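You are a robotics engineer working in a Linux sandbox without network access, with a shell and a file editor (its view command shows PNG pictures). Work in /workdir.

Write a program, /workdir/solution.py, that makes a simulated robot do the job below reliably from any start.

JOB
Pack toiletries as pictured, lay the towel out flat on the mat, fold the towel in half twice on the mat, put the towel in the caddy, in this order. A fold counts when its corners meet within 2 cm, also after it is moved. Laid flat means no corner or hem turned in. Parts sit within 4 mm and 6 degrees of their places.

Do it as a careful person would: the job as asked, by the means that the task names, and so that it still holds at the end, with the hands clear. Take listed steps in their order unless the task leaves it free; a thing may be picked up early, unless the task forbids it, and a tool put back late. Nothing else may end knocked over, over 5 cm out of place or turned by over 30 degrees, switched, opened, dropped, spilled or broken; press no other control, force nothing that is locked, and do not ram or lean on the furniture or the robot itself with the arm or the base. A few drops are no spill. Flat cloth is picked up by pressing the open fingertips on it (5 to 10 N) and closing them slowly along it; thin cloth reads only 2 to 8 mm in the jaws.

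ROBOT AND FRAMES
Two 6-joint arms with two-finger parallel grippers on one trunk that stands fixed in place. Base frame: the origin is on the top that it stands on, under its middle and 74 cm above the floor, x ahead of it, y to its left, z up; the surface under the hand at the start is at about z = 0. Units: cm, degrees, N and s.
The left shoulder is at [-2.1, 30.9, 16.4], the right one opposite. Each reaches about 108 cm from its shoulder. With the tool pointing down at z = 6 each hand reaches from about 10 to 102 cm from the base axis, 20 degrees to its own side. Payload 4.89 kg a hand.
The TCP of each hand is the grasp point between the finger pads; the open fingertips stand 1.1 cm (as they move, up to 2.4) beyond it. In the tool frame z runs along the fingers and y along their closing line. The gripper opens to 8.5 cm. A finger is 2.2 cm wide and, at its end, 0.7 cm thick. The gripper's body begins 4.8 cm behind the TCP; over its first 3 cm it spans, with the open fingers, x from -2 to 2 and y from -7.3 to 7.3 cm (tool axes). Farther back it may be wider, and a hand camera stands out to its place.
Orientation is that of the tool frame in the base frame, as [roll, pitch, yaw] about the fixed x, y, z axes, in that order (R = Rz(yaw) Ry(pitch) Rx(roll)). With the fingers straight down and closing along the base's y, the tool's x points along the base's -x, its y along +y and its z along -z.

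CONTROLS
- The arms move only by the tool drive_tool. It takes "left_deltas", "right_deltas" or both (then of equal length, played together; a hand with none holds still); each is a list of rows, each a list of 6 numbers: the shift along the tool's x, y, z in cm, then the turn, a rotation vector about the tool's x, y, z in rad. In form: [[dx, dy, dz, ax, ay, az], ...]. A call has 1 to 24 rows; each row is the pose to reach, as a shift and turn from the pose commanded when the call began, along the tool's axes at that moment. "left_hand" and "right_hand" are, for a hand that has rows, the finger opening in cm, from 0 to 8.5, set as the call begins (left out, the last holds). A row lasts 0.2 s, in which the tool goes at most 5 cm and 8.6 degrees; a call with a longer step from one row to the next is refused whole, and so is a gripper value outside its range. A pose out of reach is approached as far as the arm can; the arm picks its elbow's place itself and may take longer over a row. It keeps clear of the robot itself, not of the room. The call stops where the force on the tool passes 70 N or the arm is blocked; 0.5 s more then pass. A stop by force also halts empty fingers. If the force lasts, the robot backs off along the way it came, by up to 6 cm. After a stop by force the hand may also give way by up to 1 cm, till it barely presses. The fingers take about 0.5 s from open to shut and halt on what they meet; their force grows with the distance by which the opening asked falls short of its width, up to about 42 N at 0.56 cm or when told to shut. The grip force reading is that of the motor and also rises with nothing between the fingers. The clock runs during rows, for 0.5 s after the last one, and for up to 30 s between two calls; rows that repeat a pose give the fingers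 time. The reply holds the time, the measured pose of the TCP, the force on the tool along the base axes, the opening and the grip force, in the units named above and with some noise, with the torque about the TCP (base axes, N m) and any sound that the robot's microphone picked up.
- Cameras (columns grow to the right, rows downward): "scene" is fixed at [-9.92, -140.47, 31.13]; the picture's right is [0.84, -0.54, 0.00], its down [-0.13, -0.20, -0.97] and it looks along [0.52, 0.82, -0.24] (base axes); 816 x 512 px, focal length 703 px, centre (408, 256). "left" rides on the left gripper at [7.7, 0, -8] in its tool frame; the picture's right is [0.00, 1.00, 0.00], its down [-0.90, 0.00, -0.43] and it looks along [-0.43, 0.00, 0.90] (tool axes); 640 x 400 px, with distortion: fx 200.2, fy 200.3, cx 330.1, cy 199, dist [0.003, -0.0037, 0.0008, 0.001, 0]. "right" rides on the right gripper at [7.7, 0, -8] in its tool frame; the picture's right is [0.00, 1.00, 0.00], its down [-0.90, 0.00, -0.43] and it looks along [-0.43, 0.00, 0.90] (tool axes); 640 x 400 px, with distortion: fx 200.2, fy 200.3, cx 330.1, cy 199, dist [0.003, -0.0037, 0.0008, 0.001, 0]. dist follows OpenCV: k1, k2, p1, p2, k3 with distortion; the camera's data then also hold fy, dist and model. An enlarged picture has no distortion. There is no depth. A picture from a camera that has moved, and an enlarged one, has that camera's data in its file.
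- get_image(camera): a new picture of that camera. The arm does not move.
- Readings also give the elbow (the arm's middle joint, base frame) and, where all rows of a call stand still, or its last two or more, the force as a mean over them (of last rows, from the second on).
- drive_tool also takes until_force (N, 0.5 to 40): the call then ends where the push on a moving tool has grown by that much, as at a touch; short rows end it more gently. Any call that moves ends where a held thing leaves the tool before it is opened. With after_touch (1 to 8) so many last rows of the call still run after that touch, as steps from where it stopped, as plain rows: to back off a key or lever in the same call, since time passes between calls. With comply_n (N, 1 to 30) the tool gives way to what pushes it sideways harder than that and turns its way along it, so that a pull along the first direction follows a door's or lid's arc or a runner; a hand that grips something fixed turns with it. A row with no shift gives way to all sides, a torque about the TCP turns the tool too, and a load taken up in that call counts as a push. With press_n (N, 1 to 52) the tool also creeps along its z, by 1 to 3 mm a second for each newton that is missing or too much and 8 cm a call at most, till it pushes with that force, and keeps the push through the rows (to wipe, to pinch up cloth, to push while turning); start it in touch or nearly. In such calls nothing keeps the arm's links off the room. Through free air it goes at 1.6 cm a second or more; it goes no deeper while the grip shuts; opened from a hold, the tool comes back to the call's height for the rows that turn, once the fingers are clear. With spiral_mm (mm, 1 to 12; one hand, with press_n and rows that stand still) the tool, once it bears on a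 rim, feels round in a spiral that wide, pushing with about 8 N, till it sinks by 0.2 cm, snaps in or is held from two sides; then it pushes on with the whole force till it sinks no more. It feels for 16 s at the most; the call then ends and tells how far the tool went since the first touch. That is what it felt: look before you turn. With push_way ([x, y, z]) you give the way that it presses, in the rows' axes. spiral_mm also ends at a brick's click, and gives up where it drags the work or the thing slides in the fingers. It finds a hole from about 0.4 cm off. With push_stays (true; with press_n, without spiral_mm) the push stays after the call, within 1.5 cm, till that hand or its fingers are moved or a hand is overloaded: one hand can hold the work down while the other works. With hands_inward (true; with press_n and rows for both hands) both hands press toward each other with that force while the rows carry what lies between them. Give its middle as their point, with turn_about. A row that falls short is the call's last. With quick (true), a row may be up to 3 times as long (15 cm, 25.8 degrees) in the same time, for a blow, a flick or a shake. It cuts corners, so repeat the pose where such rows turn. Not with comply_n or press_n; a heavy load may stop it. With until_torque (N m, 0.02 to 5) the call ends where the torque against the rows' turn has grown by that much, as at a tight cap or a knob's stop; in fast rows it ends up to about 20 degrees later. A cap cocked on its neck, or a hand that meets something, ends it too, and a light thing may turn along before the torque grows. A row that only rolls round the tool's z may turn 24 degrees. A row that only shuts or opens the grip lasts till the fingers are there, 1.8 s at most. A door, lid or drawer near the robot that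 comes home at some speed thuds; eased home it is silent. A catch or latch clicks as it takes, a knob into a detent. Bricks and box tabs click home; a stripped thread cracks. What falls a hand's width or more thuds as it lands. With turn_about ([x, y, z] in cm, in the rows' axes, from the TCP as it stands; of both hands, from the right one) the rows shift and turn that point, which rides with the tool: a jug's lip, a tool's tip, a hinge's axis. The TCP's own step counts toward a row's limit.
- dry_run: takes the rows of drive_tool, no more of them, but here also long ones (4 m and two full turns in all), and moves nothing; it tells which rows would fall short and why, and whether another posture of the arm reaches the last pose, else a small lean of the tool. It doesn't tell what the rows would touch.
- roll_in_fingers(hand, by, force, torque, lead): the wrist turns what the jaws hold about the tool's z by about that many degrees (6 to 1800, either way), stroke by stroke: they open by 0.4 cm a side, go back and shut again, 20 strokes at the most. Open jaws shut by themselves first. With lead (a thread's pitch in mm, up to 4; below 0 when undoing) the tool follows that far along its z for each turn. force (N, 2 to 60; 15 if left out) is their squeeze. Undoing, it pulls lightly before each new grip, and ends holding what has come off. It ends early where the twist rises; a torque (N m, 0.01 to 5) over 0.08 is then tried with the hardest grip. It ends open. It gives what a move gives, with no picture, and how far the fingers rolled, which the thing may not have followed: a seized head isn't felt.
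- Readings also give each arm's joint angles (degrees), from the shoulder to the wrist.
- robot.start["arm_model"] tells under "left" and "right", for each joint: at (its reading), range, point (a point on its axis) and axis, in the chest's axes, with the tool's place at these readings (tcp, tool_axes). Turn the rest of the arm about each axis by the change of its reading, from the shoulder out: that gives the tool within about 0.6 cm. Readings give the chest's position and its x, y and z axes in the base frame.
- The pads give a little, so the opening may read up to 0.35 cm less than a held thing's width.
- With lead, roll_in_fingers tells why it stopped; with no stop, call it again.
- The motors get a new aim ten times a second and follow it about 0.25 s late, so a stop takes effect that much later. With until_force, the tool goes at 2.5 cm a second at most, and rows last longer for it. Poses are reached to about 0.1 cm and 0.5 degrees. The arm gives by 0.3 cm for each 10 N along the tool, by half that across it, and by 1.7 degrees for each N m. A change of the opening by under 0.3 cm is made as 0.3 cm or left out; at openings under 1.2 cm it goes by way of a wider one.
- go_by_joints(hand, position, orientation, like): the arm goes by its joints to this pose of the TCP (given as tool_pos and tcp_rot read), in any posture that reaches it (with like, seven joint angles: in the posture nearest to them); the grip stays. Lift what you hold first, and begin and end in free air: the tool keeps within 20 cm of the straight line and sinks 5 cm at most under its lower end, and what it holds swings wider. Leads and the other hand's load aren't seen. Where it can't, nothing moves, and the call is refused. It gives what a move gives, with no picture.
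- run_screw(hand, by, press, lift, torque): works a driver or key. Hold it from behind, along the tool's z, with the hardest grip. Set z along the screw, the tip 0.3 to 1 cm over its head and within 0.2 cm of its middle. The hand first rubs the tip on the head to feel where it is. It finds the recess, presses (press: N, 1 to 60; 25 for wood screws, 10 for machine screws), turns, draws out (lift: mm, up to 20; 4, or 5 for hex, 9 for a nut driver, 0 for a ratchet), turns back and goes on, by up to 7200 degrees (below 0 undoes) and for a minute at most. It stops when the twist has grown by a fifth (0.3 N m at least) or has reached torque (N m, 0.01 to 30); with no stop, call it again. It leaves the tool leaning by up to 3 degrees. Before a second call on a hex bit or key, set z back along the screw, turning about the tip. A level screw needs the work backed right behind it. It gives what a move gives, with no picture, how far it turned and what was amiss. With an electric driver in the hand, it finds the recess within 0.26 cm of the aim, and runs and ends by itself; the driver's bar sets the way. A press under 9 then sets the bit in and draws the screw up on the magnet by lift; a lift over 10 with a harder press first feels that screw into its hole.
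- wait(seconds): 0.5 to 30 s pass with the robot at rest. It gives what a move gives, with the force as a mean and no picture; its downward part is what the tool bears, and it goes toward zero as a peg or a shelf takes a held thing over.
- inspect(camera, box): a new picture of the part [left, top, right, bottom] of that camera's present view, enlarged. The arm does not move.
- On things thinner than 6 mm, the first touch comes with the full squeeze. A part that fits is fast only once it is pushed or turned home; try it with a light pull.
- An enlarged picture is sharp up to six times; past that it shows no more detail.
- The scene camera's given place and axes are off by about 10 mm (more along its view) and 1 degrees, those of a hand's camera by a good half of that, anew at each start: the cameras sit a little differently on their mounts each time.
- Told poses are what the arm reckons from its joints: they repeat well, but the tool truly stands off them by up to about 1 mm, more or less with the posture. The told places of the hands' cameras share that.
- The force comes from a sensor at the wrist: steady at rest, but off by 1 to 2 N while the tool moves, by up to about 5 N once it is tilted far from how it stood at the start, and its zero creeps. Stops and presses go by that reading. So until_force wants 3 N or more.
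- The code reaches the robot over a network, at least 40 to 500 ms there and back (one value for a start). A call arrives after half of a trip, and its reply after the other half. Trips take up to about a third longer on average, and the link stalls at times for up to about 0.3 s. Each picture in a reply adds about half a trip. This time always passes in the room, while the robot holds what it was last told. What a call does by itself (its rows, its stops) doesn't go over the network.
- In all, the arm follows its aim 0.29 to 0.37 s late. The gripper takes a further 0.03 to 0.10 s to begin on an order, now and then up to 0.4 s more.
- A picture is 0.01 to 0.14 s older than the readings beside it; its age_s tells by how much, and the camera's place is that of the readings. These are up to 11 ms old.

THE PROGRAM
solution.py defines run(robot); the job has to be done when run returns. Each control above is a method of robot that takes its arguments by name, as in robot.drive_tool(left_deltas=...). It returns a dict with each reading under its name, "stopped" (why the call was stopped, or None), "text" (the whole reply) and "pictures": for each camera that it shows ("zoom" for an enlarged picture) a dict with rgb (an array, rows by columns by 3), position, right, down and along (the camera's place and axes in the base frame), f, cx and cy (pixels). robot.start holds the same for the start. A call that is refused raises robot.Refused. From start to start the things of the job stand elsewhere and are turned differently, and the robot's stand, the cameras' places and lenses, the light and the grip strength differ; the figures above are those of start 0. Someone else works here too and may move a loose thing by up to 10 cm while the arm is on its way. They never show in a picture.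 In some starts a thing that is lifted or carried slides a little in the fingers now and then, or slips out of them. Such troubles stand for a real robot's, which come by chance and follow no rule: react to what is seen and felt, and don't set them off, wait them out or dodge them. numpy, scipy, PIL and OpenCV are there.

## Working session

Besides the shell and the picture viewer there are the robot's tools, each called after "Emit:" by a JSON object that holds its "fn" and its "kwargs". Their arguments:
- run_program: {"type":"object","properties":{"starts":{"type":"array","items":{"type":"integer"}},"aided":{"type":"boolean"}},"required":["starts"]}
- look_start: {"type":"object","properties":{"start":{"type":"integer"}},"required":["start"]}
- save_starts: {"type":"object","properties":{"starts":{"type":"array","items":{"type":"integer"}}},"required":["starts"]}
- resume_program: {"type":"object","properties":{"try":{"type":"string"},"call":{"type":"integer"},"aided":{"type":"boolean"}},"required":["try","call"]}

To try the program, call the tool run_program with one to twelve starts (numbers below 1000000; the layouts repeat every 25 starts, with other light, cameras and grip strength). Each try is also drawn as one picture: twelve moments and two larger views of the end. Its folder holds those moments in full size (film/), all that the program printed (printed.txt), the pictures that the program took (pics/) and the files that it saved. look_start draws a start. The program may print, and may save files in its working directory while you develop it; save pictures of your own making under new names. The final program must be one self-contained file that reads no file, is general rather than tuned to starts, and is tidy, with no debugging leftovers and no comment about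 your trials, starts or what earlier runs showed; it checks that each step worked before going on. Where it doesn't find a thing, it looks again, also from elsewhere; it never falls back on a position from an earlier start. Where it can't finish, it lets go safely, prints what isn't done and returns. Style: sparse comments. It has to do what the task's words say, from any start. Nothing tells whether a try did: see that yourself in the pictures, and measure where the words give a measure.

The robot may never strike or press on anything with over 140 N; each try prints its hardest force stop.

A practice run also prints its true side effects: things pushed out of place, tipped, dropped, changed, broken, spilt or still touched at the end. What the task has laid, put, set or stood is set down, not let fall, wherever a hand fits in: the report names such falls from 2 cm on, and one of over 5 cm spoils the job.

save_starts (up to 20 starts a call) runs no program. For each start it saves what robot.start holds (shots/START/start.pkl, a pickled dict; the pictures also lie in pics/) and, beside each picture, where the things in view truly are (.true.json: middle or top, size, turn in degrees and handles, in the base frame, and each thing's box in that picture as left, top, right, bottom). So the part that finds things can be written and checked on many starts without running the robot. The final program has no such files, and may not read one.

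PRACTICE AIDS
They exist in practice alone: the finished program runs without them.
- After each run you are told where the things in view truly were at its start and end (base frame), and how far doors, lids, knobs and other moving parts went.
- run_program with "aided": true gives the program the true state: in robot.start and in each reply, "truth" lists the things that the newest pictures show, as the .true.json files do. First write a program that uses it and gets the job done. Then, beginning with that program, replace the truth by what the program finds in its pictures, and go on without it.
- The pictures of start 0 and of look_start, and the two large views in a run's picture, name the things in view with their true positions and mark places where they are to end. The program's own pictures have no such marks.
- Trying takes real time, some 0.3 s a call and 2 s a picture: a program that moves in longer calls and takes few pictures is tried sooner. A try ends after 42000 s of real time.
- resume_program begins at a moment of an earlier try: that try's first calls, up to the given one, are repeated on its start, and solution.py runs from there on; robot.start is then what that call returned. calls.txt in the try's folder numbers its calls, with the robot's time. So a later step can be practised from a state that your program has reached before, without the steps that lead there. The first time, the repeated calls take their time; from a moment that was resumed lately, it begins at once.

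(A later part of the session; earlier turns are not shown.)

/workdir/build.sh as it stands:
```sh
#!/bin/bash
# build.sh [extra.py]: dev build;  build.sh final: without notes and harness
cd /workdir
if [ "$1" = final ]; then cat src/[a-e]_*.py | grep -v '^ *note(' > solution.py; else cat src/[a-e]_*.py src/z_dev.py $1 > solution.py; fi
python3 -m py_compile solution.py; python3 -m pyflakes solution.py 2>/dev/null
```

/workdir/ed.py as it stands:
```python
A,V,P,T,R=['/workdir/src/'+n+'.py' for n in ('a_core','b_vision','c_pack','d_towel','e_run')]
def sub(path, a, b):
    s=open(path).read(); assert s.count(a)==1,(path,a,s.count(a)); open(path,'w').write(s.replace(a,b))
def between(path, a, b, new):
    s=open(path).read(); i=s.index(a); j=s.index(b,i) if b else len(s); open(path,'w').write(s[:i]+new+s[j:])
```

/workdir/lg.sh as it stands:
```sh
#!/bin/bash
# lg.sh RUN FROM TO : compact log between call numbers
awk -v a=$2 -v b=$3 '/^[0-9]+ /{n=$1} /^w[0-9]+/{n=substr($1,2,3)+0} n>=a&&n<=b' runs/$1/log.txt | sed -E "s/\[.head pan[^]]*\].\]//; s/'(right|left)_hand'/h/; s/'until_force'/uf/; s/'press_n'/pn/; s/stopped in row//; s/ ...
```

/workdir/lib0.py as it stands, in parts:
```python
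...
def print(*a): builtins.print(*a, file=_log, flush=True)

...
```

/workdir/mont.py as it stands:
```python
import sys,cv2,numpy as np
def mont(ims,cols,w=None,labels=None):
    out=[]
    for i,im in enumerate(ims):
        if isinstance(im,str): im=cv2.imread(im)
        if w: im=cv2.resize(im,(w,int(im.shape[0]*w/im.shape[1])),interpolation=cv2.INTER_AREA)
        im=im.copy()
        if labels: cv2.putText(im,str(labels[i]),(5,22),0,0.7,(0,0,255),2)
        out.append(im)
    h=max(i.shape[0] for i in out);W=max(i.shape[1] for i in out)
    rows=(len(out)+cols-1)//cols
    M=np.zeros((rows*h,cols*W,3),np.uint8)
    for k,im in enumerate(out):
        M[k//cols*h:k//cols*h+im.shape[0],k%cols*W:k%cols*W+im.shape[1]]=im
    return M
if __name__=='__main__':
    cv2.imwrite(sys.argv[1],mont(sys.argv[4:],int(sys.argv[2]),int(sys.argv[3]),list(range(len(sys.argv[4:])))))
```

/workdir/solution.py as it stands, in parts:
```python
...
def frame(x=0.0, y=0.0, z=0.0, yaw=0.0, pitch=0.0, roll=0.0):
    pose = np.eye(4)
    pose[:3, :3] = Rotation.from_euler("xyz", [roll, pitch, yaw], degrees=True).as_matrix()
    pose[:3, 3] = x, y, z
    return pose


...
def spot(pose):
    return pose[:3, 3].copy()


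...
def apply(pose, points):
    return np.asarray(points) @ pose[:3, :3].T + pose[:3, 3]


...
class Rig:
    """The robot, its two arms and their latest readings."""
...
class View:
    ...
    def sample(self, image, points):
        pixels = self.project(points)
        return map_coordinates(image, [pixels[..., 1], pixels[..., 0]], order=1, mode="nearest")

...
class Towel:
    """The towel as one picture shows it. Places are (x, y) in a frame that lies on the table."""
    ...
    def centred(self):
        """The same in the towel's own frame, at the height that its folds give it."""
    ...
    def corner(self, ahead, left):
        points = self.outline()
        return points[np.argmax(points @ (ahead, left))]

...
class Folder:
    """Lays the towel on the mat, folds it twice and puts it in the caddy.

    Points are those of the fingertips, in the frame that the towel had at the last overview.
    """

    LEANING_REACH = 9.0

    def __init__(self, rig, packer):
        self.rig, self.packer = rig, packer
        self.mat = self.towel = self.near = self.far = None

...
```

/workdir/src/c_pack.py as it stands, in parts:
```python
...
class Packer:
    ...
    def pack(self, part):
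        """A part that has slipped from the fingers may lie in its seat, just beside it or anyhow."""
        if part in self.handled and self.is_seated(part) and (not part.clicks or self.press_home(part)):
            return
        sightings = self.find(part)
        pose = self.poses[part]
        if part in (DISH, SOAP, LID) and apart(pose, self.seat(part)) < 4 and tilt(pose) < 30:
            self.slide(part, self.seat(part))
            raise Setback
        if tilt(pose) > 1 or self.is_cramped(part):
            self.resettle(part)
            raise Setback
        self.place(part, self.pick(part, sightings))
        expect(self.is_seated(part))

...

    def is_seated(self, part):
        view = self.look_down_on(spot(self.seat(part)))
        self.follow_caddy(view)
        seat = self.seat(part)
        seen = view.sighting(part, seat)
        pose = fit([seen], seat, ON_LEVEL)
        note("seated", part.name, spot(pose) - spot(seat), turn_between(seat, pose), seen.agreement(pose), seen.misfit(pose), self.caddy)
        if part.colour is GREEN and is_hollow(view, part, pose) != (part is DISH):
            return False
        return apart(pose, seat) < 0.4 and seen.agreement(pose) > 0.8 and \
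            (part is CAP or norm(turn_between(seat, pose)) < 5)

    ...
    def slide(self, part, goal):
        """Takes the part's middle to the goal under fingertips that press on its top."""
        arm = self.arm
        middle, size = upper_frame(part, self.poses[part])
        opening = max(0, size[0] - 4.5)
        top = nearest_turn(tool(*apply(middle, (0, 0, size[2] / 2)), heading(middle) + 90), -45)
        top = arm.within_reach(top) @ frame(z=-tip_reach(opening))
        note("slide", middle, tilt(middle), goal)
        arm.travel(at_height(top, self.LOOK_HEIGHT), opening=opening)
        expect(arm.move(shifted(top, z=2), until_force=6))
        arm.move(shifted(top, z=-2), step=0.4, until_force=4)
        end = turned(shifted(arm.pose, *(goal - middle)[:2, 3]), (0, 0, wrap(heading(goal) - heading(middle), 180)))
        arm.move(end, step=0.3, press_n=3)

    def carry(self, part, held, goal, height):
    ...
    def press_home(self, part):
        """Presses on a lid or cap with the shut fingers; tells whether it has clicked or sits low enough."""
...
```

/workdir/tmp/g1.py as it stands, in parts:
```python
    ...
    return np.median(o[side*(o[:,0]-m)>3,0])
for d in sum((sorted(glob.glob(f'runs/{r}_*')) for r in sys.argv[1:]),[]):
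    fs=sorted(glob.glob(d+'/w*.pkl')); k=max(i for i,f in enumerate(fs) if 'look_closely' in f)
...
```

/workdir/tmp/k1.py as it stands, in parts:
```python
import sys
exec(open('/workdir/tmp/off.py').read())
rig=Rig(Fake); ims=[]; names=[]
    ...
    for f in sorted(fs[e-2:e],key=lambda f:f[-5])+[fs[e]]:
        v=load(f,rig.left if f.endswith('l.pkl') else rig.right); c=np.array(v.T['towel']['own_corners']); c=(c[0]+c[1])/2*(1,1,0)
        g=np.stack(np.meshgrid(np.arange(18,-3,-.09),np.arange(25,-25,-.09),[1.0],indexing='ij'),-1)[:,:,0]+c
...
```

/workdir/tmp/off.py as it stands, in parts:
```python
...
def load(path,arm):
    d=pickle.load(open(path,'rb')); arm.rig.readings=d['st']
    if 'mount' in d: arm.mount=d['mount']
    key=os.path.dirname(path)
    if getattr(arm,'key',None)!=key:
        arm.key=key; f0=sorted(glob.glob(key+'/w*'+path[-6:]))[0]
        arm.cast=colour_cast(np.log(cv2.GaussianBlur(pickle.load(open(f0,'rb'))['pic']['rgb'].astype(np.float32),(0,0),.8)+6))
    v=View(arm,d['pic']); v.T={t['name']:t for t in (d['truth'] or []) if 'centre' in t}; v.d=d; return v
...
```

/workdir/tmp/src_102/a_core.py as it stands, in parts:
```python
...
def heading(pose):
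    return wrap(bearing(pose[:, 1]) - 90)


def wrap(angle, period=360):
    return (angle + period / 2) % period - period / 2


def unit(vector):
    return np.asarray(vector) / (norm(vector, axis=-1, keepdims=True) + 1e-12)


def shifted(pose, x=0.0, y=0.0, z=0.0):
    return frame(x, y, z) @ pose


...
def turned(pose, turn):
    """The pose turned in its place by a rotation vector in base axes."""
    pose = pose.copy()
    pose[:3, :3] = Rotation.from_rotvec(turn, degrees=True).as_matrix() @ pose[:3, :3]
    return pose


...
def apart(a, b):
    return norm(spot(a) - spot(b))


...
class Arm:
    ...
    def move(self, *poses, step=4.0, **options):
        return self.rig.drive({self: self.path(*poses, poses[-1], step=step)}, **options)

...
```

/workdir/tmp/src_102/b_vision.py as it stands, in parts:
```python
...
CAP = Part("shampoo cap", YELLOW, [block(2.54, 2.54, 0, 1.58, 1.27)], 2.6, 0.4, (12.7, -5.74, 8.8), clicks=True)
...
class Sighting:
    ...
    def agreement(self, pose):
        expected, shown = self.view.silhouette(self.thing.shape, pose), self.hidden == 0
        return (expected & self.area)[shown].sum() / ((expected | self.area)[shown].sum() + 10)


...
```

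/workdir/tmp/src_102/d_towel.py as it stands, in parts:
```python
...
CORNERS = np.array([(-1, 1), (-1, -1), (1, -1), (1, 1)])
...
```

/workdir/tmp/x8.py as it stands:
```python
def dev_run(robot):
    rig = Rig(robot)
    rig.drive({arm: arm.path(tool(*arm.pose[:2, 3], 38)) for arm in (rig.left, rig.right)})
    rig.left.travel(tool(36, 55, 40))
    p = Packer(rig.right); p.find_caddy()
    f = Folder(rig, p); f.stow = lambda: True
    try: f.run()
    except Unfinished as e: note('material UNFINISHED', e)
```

View /workdir/tmp/m.jpg

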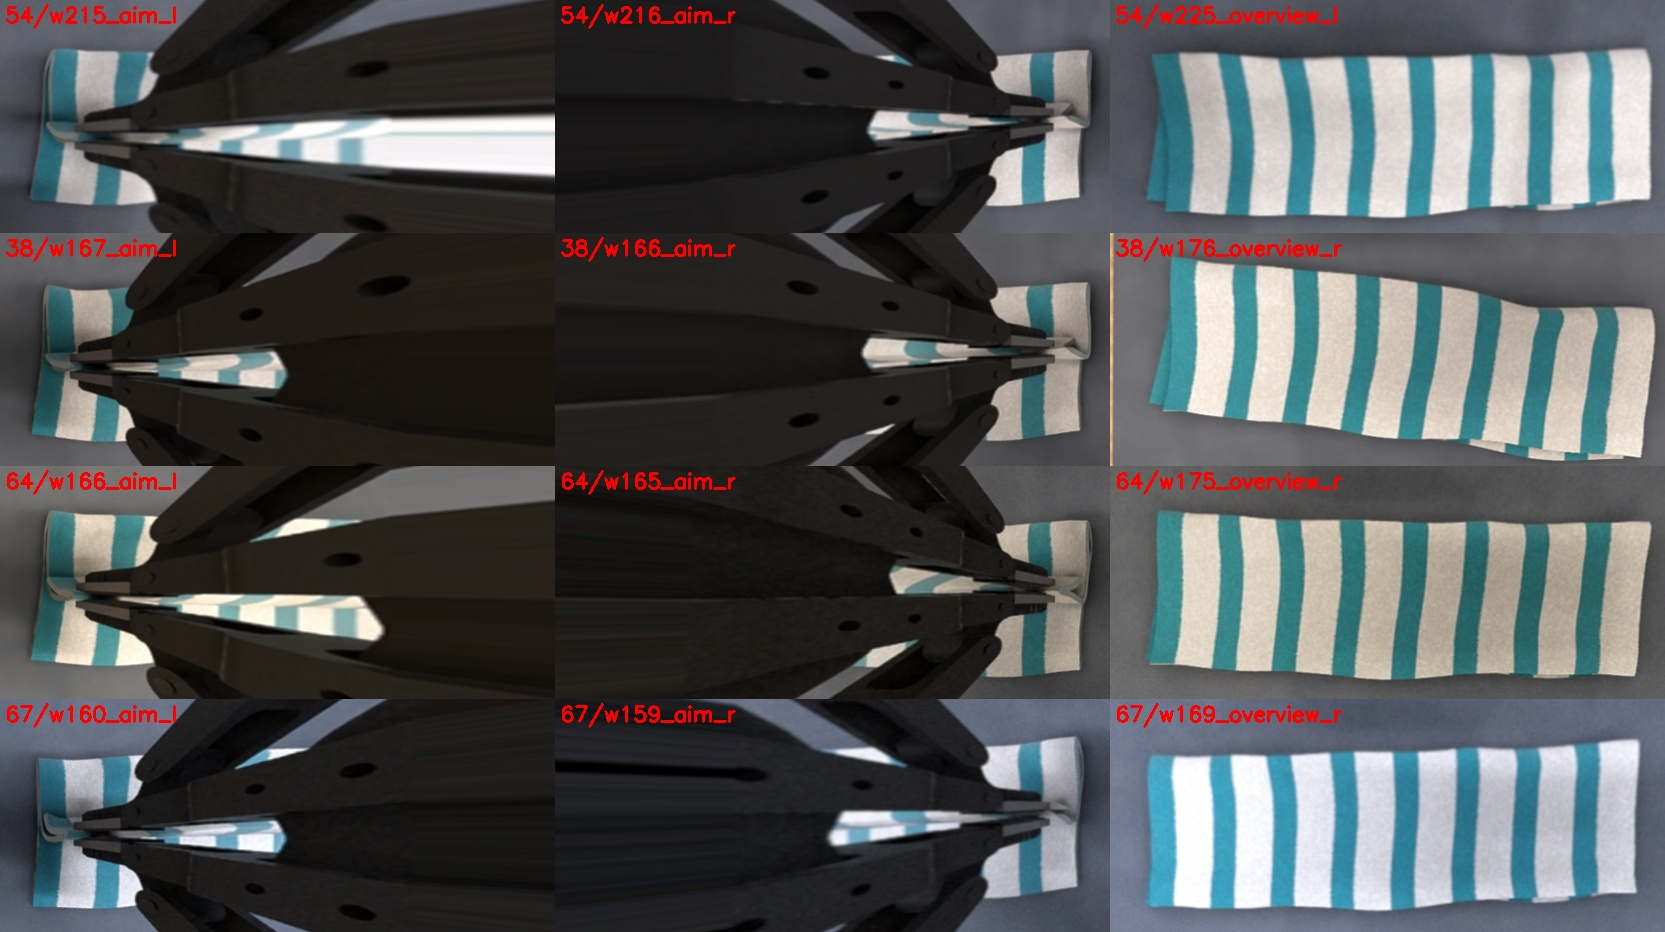

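```bash
cd /workdir && cat > tmp/k2.py <<'E'
import sys,re
exec(open('/workdir/tmp/off.py').read())
rig=Rig(Fake); rows=[]
def ld(f): return load(f,rig.left if f.endswith('l.pkl') else rig.right)
def stripe(t,c,side,xs,z):
    # y of the first teal->white edge (going inward), relative to the near corner
    along=np.arange(0,8,.05)
    g=np.stack(np.meshgrid(np.arange(*xs,.25),-side*along,[z],indexing='ij'),-1)[:,:,0]+(*c,0)
    im=t.view.sample(t.view.log[...,1]-t.view.log[...,0],apply(t.base,g)).mean(0)
    d=gaussian_filter1d(im,3,order=1)
    return -side*along[np.argmin(d[:90]) if side>0 else np.argmax(d[20:100])+20]
for d in sum((sorted(glob.glob(f'runs/{r}_*')) for r in sys.argv[1:]),[]):
  try:
    fs=sorted(glob.glob(d+'/w*.pkl')); ks=[i for i,f in enumerate(fs) if '_aim_' in f]
    if not ks: continue
    k=ks[0]; ov=[f for f in fs[:k] if 'overview' in f][-1]; e=next(i for i in range(k,len(fs)) if 'overview' in fs[i])
    v=ld(ov); t=Towel(v,frame(38.5,v.T['towel']['centre'][1])).centred()
    if t.folds: continue
    C=t.corners; T0=apply(inv(t.base),np.array(v.T['towel']['own_corners']))
    ve=ld(fs[e]); te=Towel(ve,t.base).centred(); c=apply(inv(te.base),np.array(ve.T['towel']['own_corners']))
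    row=[*(c[3]-c[0])[:2],*(c[2]-c[1])[:2],C[3,1]-C[0,1],C[2,1]-C[1,1],T0[3,1]-T0[0,1],T0[2,1]-T0[1,1]]
    for f in sorted(fs[e-2:e],key=lambda f:f[-5]):
        va=ld(f); s=va.arm.side; h=Towel(va,t.base,t.level); cr=h.corner(-1,s); hand=apply(inv(t.base),spot(va.arm.pose))[:2]
        row+=[hand[1]-cr[1],stripe(h,cr,s,(1,2.5),.5),stripe(h,cr,s,(3,4.5),.5),stripe(h,cr,s,(8.5,10),2),stripe(h,cr,s,(11,12.5),1.6),va.arm.opening]
    rows.append(row); print(d[5:].replace('_start',':'),np.array(row).round(1))
  except Exception as x: print(d,repr(x))
R=np.array(rows); np.save('tmp/k2.npy',R); names='lx ly rx ry skl skr tskl tskr hl l1 l2 l3 l4 ol hr r1 r2 r3 r4 or'.split()
for i in range(4): print(names[i],{n:float(c) for n,c in zip(names,np.corrcoef(R.T)[i].round(2))})
print(R.mean(0),R.std(0),sep='\n')
E
python3 tmp/k2.py 101 102 103; grep -h "holds = " runs/10[123]_start4[14]/solution.py
```

```text
101:30 [-0.8 -0.9 -0.4 -0.4 -1.5 -1.4 -1.7 -1.4 -3.  -2.3 -2.7 -2.5 -3.1  0.4  1.4  3.3  3.2  1.7  2.2  0.4]
101:33 [-0.1 -1.2 -0.  -0.8 -2.  -1.6 -1.8 -1.5 -3.1 -2.4 -2.7 -2.6 -2.7  0.4  1.4  3.4  3.3  1.8  2.2  0.4]
101:37 [-0.9 -1.6  0.2 -1.1 -0.6 -0.2 -0.7 -0.2 -3.2 -2.4 -2.8 -3.  -3.4  0.5  1.5  3.4  3.3  1.3  1.7  0.4]
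101:38 [-0.4 -1.3  0.2 -0.6 -0.5  0.2 -0.3  0.4 -3.  -2.4 -2.7 -2.8 -3.   0.4  1.4  3.3  3.2  1.6  2.   0.4]
101:41 [-0.5 -1.4  0.2 -1.2 -1.   0.4 -1.   0.5 -3.  -2.4 -2.8 -3.1 -3.4  0.5  1.4  3.4  3.3  1.4  1.8  0.5]
101:42 [-0.2 -0.8 -0.3 -0.1 -1.6 -1.2 -1.6 -1.1 -3.1 -2.2 -2.5 -2.2 -2.4  0.4  1.5  3.4  3.4  2.1  2.6  0.4]
101:44 [-1.5 -1.5 -0.3 -0.5 -1.3 -1.7 -1.7 -1.8 -3.1 -2.4 -2.7 -2.5 -2.8  0.4  1.5  3.3  3.2  1.8  2.3  0.4]
101:54 [-1.  -1.3 -0.3 -0.8 -0.6  0.1 -0.9 -0.1 -3.1 -2.3 -2.7 -2.8 -3.4  0.4  1.5  3.4  3.2  2.1  2.4  0.6]
101:63 [-0.7 -1.5  0.  -1.  -0.4  0.1 -0.2  0.3 -3.1 -2.4 -2.7 -2.7 -3.   0.4  1.5  3.4  3.3  1.5  1.8  0.4]
101:64 [-0.7 -1.3 -0.4 -0.5 -0.8 -1.3 -0.8 -1.2 -3.2 -2.4 -2.7 -2.7 -3.2  0.4  1.6  3.2  3.2  1.7  2.1  0.4]
101:67 [-0.2 -1.  -0.1 -0.3 -1.7 -0.9 -1.6 -0.8 -3.2 -2.4 -2.6 -2.3 -2.4  0.4  1.4  3.4  3.4  1.9  2.4  0.4]
101:69 [-0.3 -0.7 -0.3 -0.2 -1.5 -1.7 -1.7 -2.  -3.2 -2.4 -2.6 -2.3 -2.6  0.4  1.4  3.3  3.2  1.9  2.3  0.4]
102:30 [-0.6 -1.3 -0.3 -0.8 -1.5 -1.5 -1.6 -1.4 -3.1 -2.3 -2.6 -2.5 -2.8  0.6  1.6  3.4  3.3  1.8  2.2  0.4]
102:37 [-0.5 -1.2  0.1 -0.5 -0.6 -0.3 -0.6 -0.4 -2.8 -2.3 -2.7 -2.8 -3.1  0.4  1.4  3.4  3.2  1.4  1.8  0.4]
102:38 [-0.4 -1.9  0.4 -1.2 -0.6 -0.1 -0.2  0.1 -3.  -2.4 -2.7 -3.  -3.1  0.4  1.6  3.4  3.4  1.5  1.8  0.4]
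102:42 [-0.2 -0.9 -0.7  0.1 -1.7 -0.9 -1.8 -1.  -3.  -2.3 -2.5 -2.1 -2.2  0.4  1.5  3.4  3.4  2.3  3.   0.5]
102:44 [-0.3 -1.1 -0.2 -0.5 -1.5 -1.6 -1.7 -1.8 -3.  -2.3 -2.6 -2.4 -2.5  0.4  1.5  3.4  3.4  2.   2.4  0.4]
103:33 [-0.  -1.  -0.1 -0.4 -1.8 -1.5 -1.9 -1.6 -2.9 -2.3 -2.6 -2.3 -2.6  0.4  1.4  3.4  3.3  1.8  2.3  0.4]
103:41 [-0.4 -1.6  0.2 -0.7 -1.2  0.2 -1.   0.1 -2.9 -2.4 -2.8 -2.8 -3.1  0.5  1.5  3.3  3.2  1.4  1.8  0.5]
103:44 [-0.1 -0.9 -0.3 -0.4 -1.4 -1.7 -1.7 -1.7 -3.  -2.4 -2.7 -2.4 -2.6  0.4  1.6  3.4  3.3  1.9  2.4  0.4]
103:54 [-1.  -2.1  0.2 -1.2 -0.5  0.2 -0.7  0.3 -2.9 -2.4 -2.7 -2.8 -3.2  0.5  1.7  3.4  3.4  1.5  1.8  0.4]
103:59 [ 0.4 -1.  -0.2 -0.4 -1.  -1.1 -0.7 -1.2 -2.9 -2.4 -2.7 -2.7 -3.   0.4  1.6  3.4  3.3  1.9  2.4  0.4]
103:64 [-0.3 -0.9 -0.4 -0.1 -0.9 -1.2 -0.8 -1.1 -3.  -2.4 -2.7 -2.7 -3.   0.4  1.8  3.4  3.3  1.8  2.2  0.4]
103:67 [-0.1 -0.8 -0.2 -0.2 -1.5 -1.2 -1.6 -0.9 -3.  -2.4 -2.6 -2.2 -2.4  0.4  1.5  3.4  3.3  2.   2.4  0.4]
lx {'lx': 1.0, 'ly': 0.55, 'rx': -0.08, 'ry': 0.41, 'skl': -0.39, 'skr': -0.27, 'tskl': -0.2, 'tskr': -0.26, 'hl': 0.26, 'l1': 0.01, 'l2': 0.36, 'l3': 0.36, 'l4': 0.49, 'ol': -0.28, 'hr': 0.01, 'r1': 0.17, 'r2': 0.27, 'r3': 0.34, 'r4': 0.34, 'or': -0.2}
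ly {'lx': 0.55, 'ly': 1.0, 'rx': -0.69, 'ry': 0.85, 'skl': -0.62, 'skr': -0.64, 'tskl': -0.62, 'tskr': -0.66, 'hl': -0.12, 'l1': 0.33, 'l2': 0.59, 'l3': 0.75, 'l4': 0.64, 'ol': -0.33, 'hr': -0.2, 'r1': -0.12, 'r2': -0.01, 'r3': 0.67, 'r4': 0.7, 'or': 0.06}
rx {'lx': -0.08, 'ly': -0.69, 'rx': 1.0, 'ry': -0.77, 'skl': 0.53, 'skr': 0.69, 'tskl': 0.61, 'tskr': 0.71, 'hl': 0.27, 'l1': -0.45, 'l2': -0.61, 'l3': -0.72, 'l4': -0.53, 'ol': 0.03, 'hr': -0.17, 'r1': 0.09, 'r2': -0.02, 'r3': -0.8, 'r4': -0.84, 'or': -0.2}
ry {'lx': 0.41, 'ly': 0.85, 'rx': -0.77, 'ry': 1.0, 'skl': -0.57, 'skr': -0.63, 'tskl': -0.56, 'tskr': -0.65, 'hl': -0.05, 'l1': 0.43, 'l2': 0.67, 'l3': 0.81, 'l4': 0.73, 'ol': -0.3, 'hr': -0.04, 'r1': -0.16, 'r2': 0.01, 'r3': 0.73, 'r4': 0.8, 'or': -0.08}
[-0.45 -1.21 -0.13 -0.57 -1.15 -0.82 -1.18 -0.81 -3.03 -2.34 -2.65 -2.58 -2.86  0.44  1.5   3.35  3.29  1.75  2.18  0.45]
[0.39 0.35 0.27 0.37 0.48 0.75 0.56 0.78 0.09 0.04 0.08 0.27 0.34 0.03 0.1  0.05 0.05 0.25 0.3  0.05]
        holds = {self.rig.left: (5.85, -3.08), self.rig.right: (7.05, 1.47)}
        holds = {self.rig.left: (5.85, -3.08), self.rig.right: (7.05, 1.47)}
        holds = {self.rig.left: (6.15, -3.0), self.rig.right: (7.05, 1.55)}
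        holds = {self.rig.left: (6.15, -3.0), self.rig.right: (7.05, 1.55)}
        holds = {self.rig.left: (6.2, -2.95), self.rig.right: (7.05, 1.55)}
        holds = {self.rig.left: (6.2, -2.95), self.rig.right: (7.05, 1.55)}
```

```bash
cd /workdir && ./lg.sh 103_start30 119 128 200; ./lg.sh 103_start33 70 104 170; grep -h "# seated" runs/10[23]_*/log.txt | awk '{$1="";$2="";print}' | sed -E 's/\[[^]]*\]$//' | sort | cut -c1-110 | grep "soap dish" 
```

```text
w119__drop_r
120 _drop r t=219.6 p=[49.42,-47.78,13.75] r=[180.0,0.3,89.6] F=[-0.3,-0.6,-0.9] o=2.59 g=23.0 
 = shampoo cap [49.4,-47.7,11.9] 90.0 0
121 _drop r t=220.9 p=[49.39,-47.75,12.81] r=[180.0,0.3,89.6] F=[-0.4,-1.0,-0.8] o=2.59 g=24.3 {uf: 5} 
 = shampoo cap [49.4,-47.7,11.0] 90.0 0
 # TAG [shampoo cap h1.3]
122 _drop r t=222.1 p=[49.38,-47.75,12.8] r=[179.5,0.3,89.6] F=[-0.3,-1.0,-0.6] o=3.4 g=0.1 {h: 3.4} 
 = shampoo cap [49.2,-47.9,10.2] 86.0 25
 # SETBACK _drop:raise Setback
123 rise r t=223.2 p=[49.35,-47.73,14.5] r=[179.4,0.3,89.6] F=[0.0,-0.4,-1.1] o=3.4 g=0.1 
124 <genexpr> r t=224.9 p=[49.43,-53.46,14.48] r=[-179.6,-0.2,89.6] F=[-0.2,-0.1,-0.4] o=3.4 g=0.0 
w125_look_down_on_r
 # seated shampoo cap [-0.43 -0.3 0. ] [ 0. 0. -1.94] 0.81 1.45 [ 36.83 -41.85 0. -0.44]
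126 <genexpr> r t=227.3 p=[39.52,-45.6,14.48] r=[179.9,0.2,90.2] F=[0.0,-0.7,-0.6] o=3.4 g=0.1 
w127_look_down_on_r
128 <genexpr> r t=229.9 p=[37.98,-35.84,26.02] r=[179.9,0.2,90.2] F=[-0.2,-0.9,-0.7] o=8.51 g=0.1 {h: 8.5} 
70 slide r t=122.5 p=[44.25,-59.54,6.45] r=[175.8] F=[0.9,-0.8,1.1] o=4.17 g=0.3 {uf: 4} STOP row 6 (right hand): touch 
 = soap dish [44.1,-59.0,1.2] -94.0 0
 = soap dish lid [44.5,-59.4,3.1] -94.0 0
71 slide r t=123.9 p=[44.07,-59.04,6.4] r=[175.3] F=[1.1,-0.7,2.0] o=4.17 g=0.6 {pn: 3} 
 = soap dish [44.0,-58.8,1.2] -94.0 0
 = pink soap [44.1,-59.0,2.0] -94.0 0
 = soap dish lid [44.4,-59.0,3.1] -94.0 1
 # SETBACK pack:raise Setback
72 rise r t=125.8 p=[44.06,-59.01,14.45] r=[175.3] F=[-0.3,-1.1,-1.7] o=4.17 g=0.1 
 = soap dish [44.0,-58.8,1.3] -94.0 0
 = soap dish lid [44.4,-58.9,2.8] -93.0 6
73 <genexpr> r t=129.6 p=[44.1,-64.72,14.37] r=[180.0,-0.3,90.1] F=[-0.2,-0.2,-1.1] o=4.17 g=0.1 
w074_look_down_on_r
 # seated dish lid [0.39 0.17 0. ] [0. 0. 0.15] 0.96 1.33 [ 31.09 -61.82 0. -4.44]
 # hollow dish lid 0.29
75 <genexpr> r t=131.3 p=[44.25,-65.1,14.6] r=[-179.8,0.2,90.1] F=[-0.3,-0.1,-1.4] o=4.17 g=0.0 
w076_look_down_on_r
77 <genexpr> r t=133.4 p=[37.49,-57.72,14.48] r=[90.1] F=[0.0,-0.6,-1.0] o=4.17 g=0.0 
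w078_look_down_on_r
 # upright dish lid [ 44.38 -58.84 1.75 85.93] 1.65
 # other [ 44.25 -58.85 1.95 86.46] 6.21 1.44
 # hollow dish lid 0.32
 # slide [ 44.38 -58.84 2.72 -94.07] 0.00 [ 44.07 -58.97 1.55 -94.44]
79 <genexpr> r t=137.6 p=[44.32,-58.86,14.46] r=[-179.9,-0.2,175.6] F=[0.2,-0.2,-0.9] o=4.17 g=0.1 {h: 4.1} 
80 slide r t=141.2 p=[44.39,-58.85,7.81] r=[175.9] F=[-0.4,-0.6,-0.3] o=4.17 g=0.0 {uf: 6} 
81 slide r t=143.2 p=[44.43,-58.84,6.32] r=[175.9] F=[-1.3,-0.2,2.4] o=4.17 g=0.8 {uf: 4} STOP row 7 (right hand): touch 
 = soap dish [44.0,-58.8,1.2] -94.0 0
 = soap dish lid [44.4,-58.9,2.9] -94.0 4
82 slide r t=144.5 p=[44.22,-58.95,6.3] r=[175.9] F=[1.2,1.1,3.4] o=4.17 g=0.2 {pn: 3} 
 = soap dish [44.0,-58.9,1.2] -94.0 0
 = pink soap [43.9,-59.1,2.0] -93.0 0
 = soap dish lid [44.4,-59.0,2.9] -93.0 4
 # SETBACK pack:raise Setback
83 rise r t=146.4 p=[44.08,-58.95,14.33] r=[175.9] F=[-0.7,-0.6,-1.3] o=4.17 g=0.0 
 = soap dish [44.0,-58.9,1.3] -94.0 0
 = pink soap [43.8,-59.1,2.0] -94.0 0
 = soap dish lid [44.3,-59.0,3.0] -94.0 4
84 <genexpr> r t=150.2 p=[44.05,-64.7,14.51] r=[179.9,-0.3,89.9] F=[-0.2,0.1,-1.0] o=4.17 g=0.1 
w085_look_down_on_r
 # seated dish lid [0.3 0.07 0. ] [0. 0. 0.1] 0.96 1.44 [ 31.08 -61.8 0. -4.42]
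 # hollow dish lid 0.29
86 press_home r t=152.2 p=[44.05,-64.7,14.51] r=[179.9,-0.3,89.9] F=[-0.1,0.2,-0.8] o=0.0 g=33.4 {h: 0.0} 
87 <genexpr> r t=154.1 p=[44.06,-58.92,7.67] r=[-179.7,0.0,85.5] F=[0.1,-0.9,-1.1] o=0.0 g=32.7 
88 press_home r t=156.0 p=[44.1,-58.93,6.42] r=[85.5] F=[-0.1,0.0,1.8] o=0.0 g=32.8 {uf: 5} STOP row 7 (right hand): touch 
 = soap dish [44.0,-58.9,1.2] -94.0 0
 = soap dish lid [44.4,-59.0,3.0] -94.0 4
 # top [0.04 0.01 0.52]
89 press_home r t=157.6 p=[44.19,-59.0,6.24] r=[179.7,0.3,85.4] F=[-2.1,1.3,18.3] o=0.0 g=30.9 {pn: 20} 
 = soap dish [44.0,-59.0,1.2] -94.0 0
 = pink soap [43.9,-59.1,2.0] -94.0 0
 = soap dish lid [44.4,-59.0,2.8] -94.0 6
 # push [ 0.13 -0.06 0.34]
90 press_home r t=159.1 p=[44.23,-59.04,6.2] r=[179.6,0.3,85.4] F=[-4.8,4.0,35.6] o=0.0 g=31.1 {pn: 35} 
 = pink soap [43.9,-59.2,2.0] -94.0 0
 = soap dish lid [44.4,-59.1,2.8] -94.0 6
 # push [ 0.17 -0.1 0.3 ]
91 press_home r t=160.7 p=[44.3,-59.05,6.19] r=[179.3,0.3,85.4] F=[-4.9,6.4,51.6] o=0.0 g=31.2 {pn: 52} 
 = pink soap [44.0,-59.2,2.0] -94.0 0
 = soap dish lid [44.5,-59.1,2.8] -94.0 6
 # push [ 0.24 -0.11 0.29]
92 press_home r t=162.2 p=[44.35,-59.07,6.18] r=[179.4,0.3,85.4] F=[-6.1,6.7,54.6] o=0.0 g=31.7 {pn: 52} 
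 # push [ 0.29 -0.13 0.28]
93 rise r t=163.7 p=[44.13,-58.93,8.13] r=[179.8,0.2,85.5] F=[-0.1,-0.2,-0.7] o=0.0 g=33.0 
 = soap dish [43.9,-59.0,1.3] -94.0 0
 = soap dish lid [44.4,-59.0,2.8] -94.0 6
94 <genexpr> r t=165.7 p=[44.36,-64.6,14.45] r=[90.2] F=[-0.8,-0.4,-1.1] o=0.0 g=32.8 
w095_look_down_on_r
96 <genexpr> r t=167.9 p=[37.41,-57.91,14.46] r=[89.8] F=[-0.9,-0.8,-0.4] o=0.0 g=33.2 
w097_look_down_on_r
 # upright dish lid [ 44.33 -59.03 1.75 85.74] 1.71
 # other [ 44.2 -59. 1.94 85.8 ] 5.84 1.35
 # hollow dish lid 0.31
 # slide [ 44.33 -59.03 2.73 -94.26] 0.00 [ 44.06 -58.94 1.55 -94.42]
98 <genexpr> r t=172.7 p=[44.36,-59.06,14.55] r=[-179.8,0.3,175.9] F=[-0.6,-0.5,-0.7] o=4.12 g=0.1 {h: 4.1} 
99 slide r t=176.3 p=[44.32,-58.95,7.82] r=[-180.0,-0.2,175.8] F=[0.2,-1.1,-0.3] o=4.12 g=0.1 {uf: 6} 
100 slide r t=178.2 p=[44.3,-58.95,6.26] r=[-179.9,-0.2,175.8] F=[-0.1,-1.5,1.3] o=4.12 g=0.1 {uf: 4} STOP row 6 (right hand): touch 
 = soap dish [43.9,-59.0,1.2] -94.0 0
101 slide r t=179.3 p=[44.09,-58.91,6.3] r=[175.5] F=[0.2,0.7,3.4] o=4.12 g=0.7 {pn: 3} 
 = pink soap [43.8,-59.2,2.0] -94.0 0
 = soap dish lid [44.3,-59.0,2.9] -94.0 4
 # SETBACK pack:raise Setback
102 rise r t=181.3 p=[44.04,-58.88,14.37] r=[175.5] F=[0.0,-0.8,-1.0] o=4.12 g=0.0 
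 = soap dish [43.9,-59.0,1.3] -94.0 0
 = soap dish lid [44.3,-59.0,3.0] -94.0 4
103 <genexpr> r t=185.0 p=[44.07,-64.67,14.48] r=[90.0] F=[-0.5,0.4,-1.0] o=4.12 g=0.0 
w104_look_down_on_r
 # seated dish lid [0.3 0.01 0. ] [ 0. 0. -0.64] 0.96 1.43 [ 31.02 -61.83 0. -4.42]
 # hollow dish lid 0.30
  soap dish [ 0.91 -0.74 0. ] [ 0. 0. -0.13] 0.95 1.30 
  soap dish [ 0.94 -0.68 0. ] [0. 0. 2.63] 0.96 1.09 
  soap dish [-0. 0.12 0. ] [ 0. 0. -0.49] 0.96 0.56 
  soap dish [-0.01 0.05 0. ] [0. 0. 0.92] 0.96 0.45 
  soap dish [-0.01 0.11 0. ] [0. 0. 0.51] 0.96 0.94 
  soap dish [-0.02 0.01 0. ] [ 0. 0. -0.39] 0.95 0.77 
  soap dish [-0.02 0.03 0. ] [ 0. 0. -0.33] 0.96 0.73 
  soap dish [-0.02 0.14 0. ] [0. 0. 0.29] 0.96 0.86 
  soap dish [-0.04 0.04 0. ] [0. 0. 0.29] 0.96 0.96 
  soap dish [-0.04 0.11 0. ] [ 0. 0. -0.21] 0.97 0.98 
  soap dish [-0.04 0.11 0. ] [ 0. 0. -0.69] 0.96 1.18 
  soap dish [-0.05 0.05 0. ] [0. 0. 0.98] 0.96 0.80 
  soap dish [-0.05 0.08 0. ] [ 0. 0. -0.17] 0.95 0.96 
  soap dish [-0.07 0.11 0. ] [ 0. 0. -0.07] 0.97 0.65 
  soap dish [-0.09 0.09 0. ] [ 0. 0. -0.15] 0.96 1.19 
  soap dish [-0.13 -0.35 0. ] [ 0. 0. -0.64] 0.97 0.90 
  soap dish [-0.21 0.03 0. ] [0. 0. 2.5] 0.97 0.59 
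  soap dish [-0.63 0.12 0. ] [ 0. 0. -0.88] 0.97 0.52 
  soap dish [0. 0.01 0. ] [ 0. 0. -0.34] 0.96 0.33 
  soap dish [0. 0.11 0. ] [0. 0. 0.84] 0.97 0.80 
  soap dish [0.01 0.06 0. ] [ 0. 0. -0.24] 0.96 0.56 
  soap dish [0.03 0.03 0. ] [ 0. 0. -0.1] 0.96 0.66 
  soap dish [0.04 0.1 0. ] [0. 0. 0.55] 0.97 0.58 
  soap dish [0.05 0.13 0. ] [0. 0. 0.42] 0.96 0.69 
  soap dish [0.06 0.03 0. ] [ 0. 0. -0.] 0.95 0.88 
  soap dish [0.07 0.03 0. ] [0. 0. 0.13] 0.96 0.65 
  soap dish [0.07 0.07 0. ] [ 0. 0. -0.01] 0.96 0.86 
  soap dish [0.07 0.12 0. ] [ 0. 0. -0.04] 0.96 1.09 
  soap dish [0.08 0.1 0. ] [0. 0. 0.58] 0.98 0.25 
  soap dish [0.12 0.12 0. ] [0. 0. 0.04] 0.97 0.55 
  soap dish [0.34 0.07 0. ] [0. 0. 0.1] 0.98 0.67 
  soap dish [0.36 0.64 0. ] [0. 0. 0.6] 0.94 1.10 
  soap dish [0.48 0.08 0. ] [ 0. 0. -0.79] 0.97 0.67 
```

```bash
cd /workdir && cat > tmp/e.py <<'E'
from ed import *
sub(T,"""        holds = {self.rig.left: (6.2, -2.95), self.rig.right: (7.05, 1.55)}
""","""        along_ends = unit(CORNERS[:, 0] @ towel.corners)
        holds = {self.rig.left: 6.25 * along_ends - (0, 2.62), self.rig.right: 7.05 * along_ends + (0, 1.9)}
""")
sub(P,"""        if part in self.handled and self.is_seated(part) and (not part.clicks or self.press_home(part)):
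            return
""","""        if part in self.handled and self.is_seated(part, 0.9 if part is CAP else 0.28):
            if not part.clicks or self.press_home(part):
                return
""")
sub(P,"def is_seated(self, part):","def is_seated(self, part, slack=0.4):")
sub(P,"return apart(pose, seat) < 0.4 and seen.agreement(pose) > 0.8 and","return apart(pose, seat) < slack and seen.agreement(pose) > 0.78 and")
sub(P,"""        end = turned(shifted(arm.pose, *(goal - middle)[:2, 3]), (0, 0, wrap(heading(goal) - heading(middle), 180)))
        arm.move(end, step=0.3, press_n=3)
""","""        way, turn = (goal - middle)[:2, 3], wrap(heading(goal) - heading(middle), 180)
        arm.move(turned(shifted(arm.pose, *way + 0.3 * unit(way)), (0, 0, turn)), step=0.3, press_n=3)
""")
E
PYTHONPATH=. python3 tmp/e.py && ./build.sh tmp/x8.py; grep -h "# seated" runs/09[345]_*/log.txt runs/10[23]_*/log.txt | python3 -c "
import sys,re,numpy as np,collections
D=collections.defaultdict(list)
for l in sys.stdin:
    m=re.match(r'\s*# seated (.*?) \[(.*?)\] \[(.*?)\] (\S+) (\S+)',l); v=np.array(m[2].split(),float)
    D[m[1]].append((round(float(np.hypot(*v[:2])),2),float(m[4])))
for k,v in D.items(): print(k,sorted(a for a,b in v if a<1)[len(v)//4:],sorted(b for a,b in v)[:14])
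"
```

```text
soap dish [0.06, 0.06, 0.06, 0.07, 0.07, 0.08, 0.08, 0.09, 0.09, 0.1, 0.1, 0.11, 0.11, 0.11, 0.11, 0.11, 0.12, 0.12, 0.12, 0.13, 0.13, 0.13, 0.14, 0.14, 0.14, 0.17, 0.21, 0.35, 0.37, 0.49, 0.64, 0.73] [0.94, 0.95, 0.95, 0.95, 0.95, 0.95, 0.95, 0.95, 0.96, 0.96, 0.96, 0.96, 0.96, 0.96]
soap [0.0, 0.0, 0.0, 0.0, 0.0, 0.0, 0.0, 0.0, 0.0, 0.0, 0.0, 0.0, 0.0, 0.0, 0.0, 0.0, 0.0, 0.07, 0.09, 0.15, 0.16, 0.18, 0.18, 0.18, 0.19, 0.2, 0.22, 0.25, 0.26, 0.27, 0.29, 0.34, 0.41, 0.44, 0.59, 0.6, 0.67, 0.74, 0.77] [0.0, 0.0, 0.0, 0.78, 0.82, 0.82, 0.82, 0.86, 0.88, 0.88, 0.89, 0.89, 0.9, 0.9]
dish lid [0.08, 0.08, 0.08, 0.09, 0.09, 0.09, 0.09, 0.1, 0.1, 0.12, 0.13, 0.13, 0.13, 0.14, 0.14, 0.14, 0.14, 0.14, 0.15, 0.15, 0.16, 0.16, 0.16, 0.16, 0.16, 0.16, 0.17, 0.19, 0.2, 0.22, 0.25, 0.26, 0.27, 0.28, 0.28, 0.29, 0.3, 0.3, 0.31, 0.31, 0.31, 0.33, 0.33, 0.33, 0.36, 0.36, 0.36, 0.37, 0.37, 0.41, 0.43, 0.51, 0.58, 0.67, 0.8, 0.83, 0.84] [0.78, 0.89, 0.91, 0.92, 0.92, 0.93, 0.93, 0.93, 0.93, 0.93, 0.93, 0.93, 0.94, 0.94]
shampoo [0.04, 0.04, 0.04, 0.05, 0.06, 0.06, 0.06, 0.07, 0.07, 0.08, 0.08, 0.08, 0.08, 0.08, 0.08, 0.09, 0.09, 0.09, 0.09, 0.1, 0.1, 0.11, 0.11, 0.12, 0.16] [0.85, 0.85, 0.86, 0.87, 0.95, 0.96, 0.96, 0.96, 0.96, 0.96, 0.97, 0.97, 0.97, 0.97]
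shampoo cap [0.03, 0.04, 0.05, 0.06, 0.06, 0.06, 0.06, 0.07, 0.07, 0.07, 0.07, 0.07, 0.07, 0.07, 0.09, 0.09, 0.09, 0.1, 0.11, 0.11, 0.11, 0.12, 0.13, 0.16, 0.17, 0.17, 0.52] [0.81, 0.9, 0.9, 0.9, 0.9, 0.9, 0.9, 0.91, 0.91, 0.91, 0.92, 0.92, 0.92, 0.92]
```

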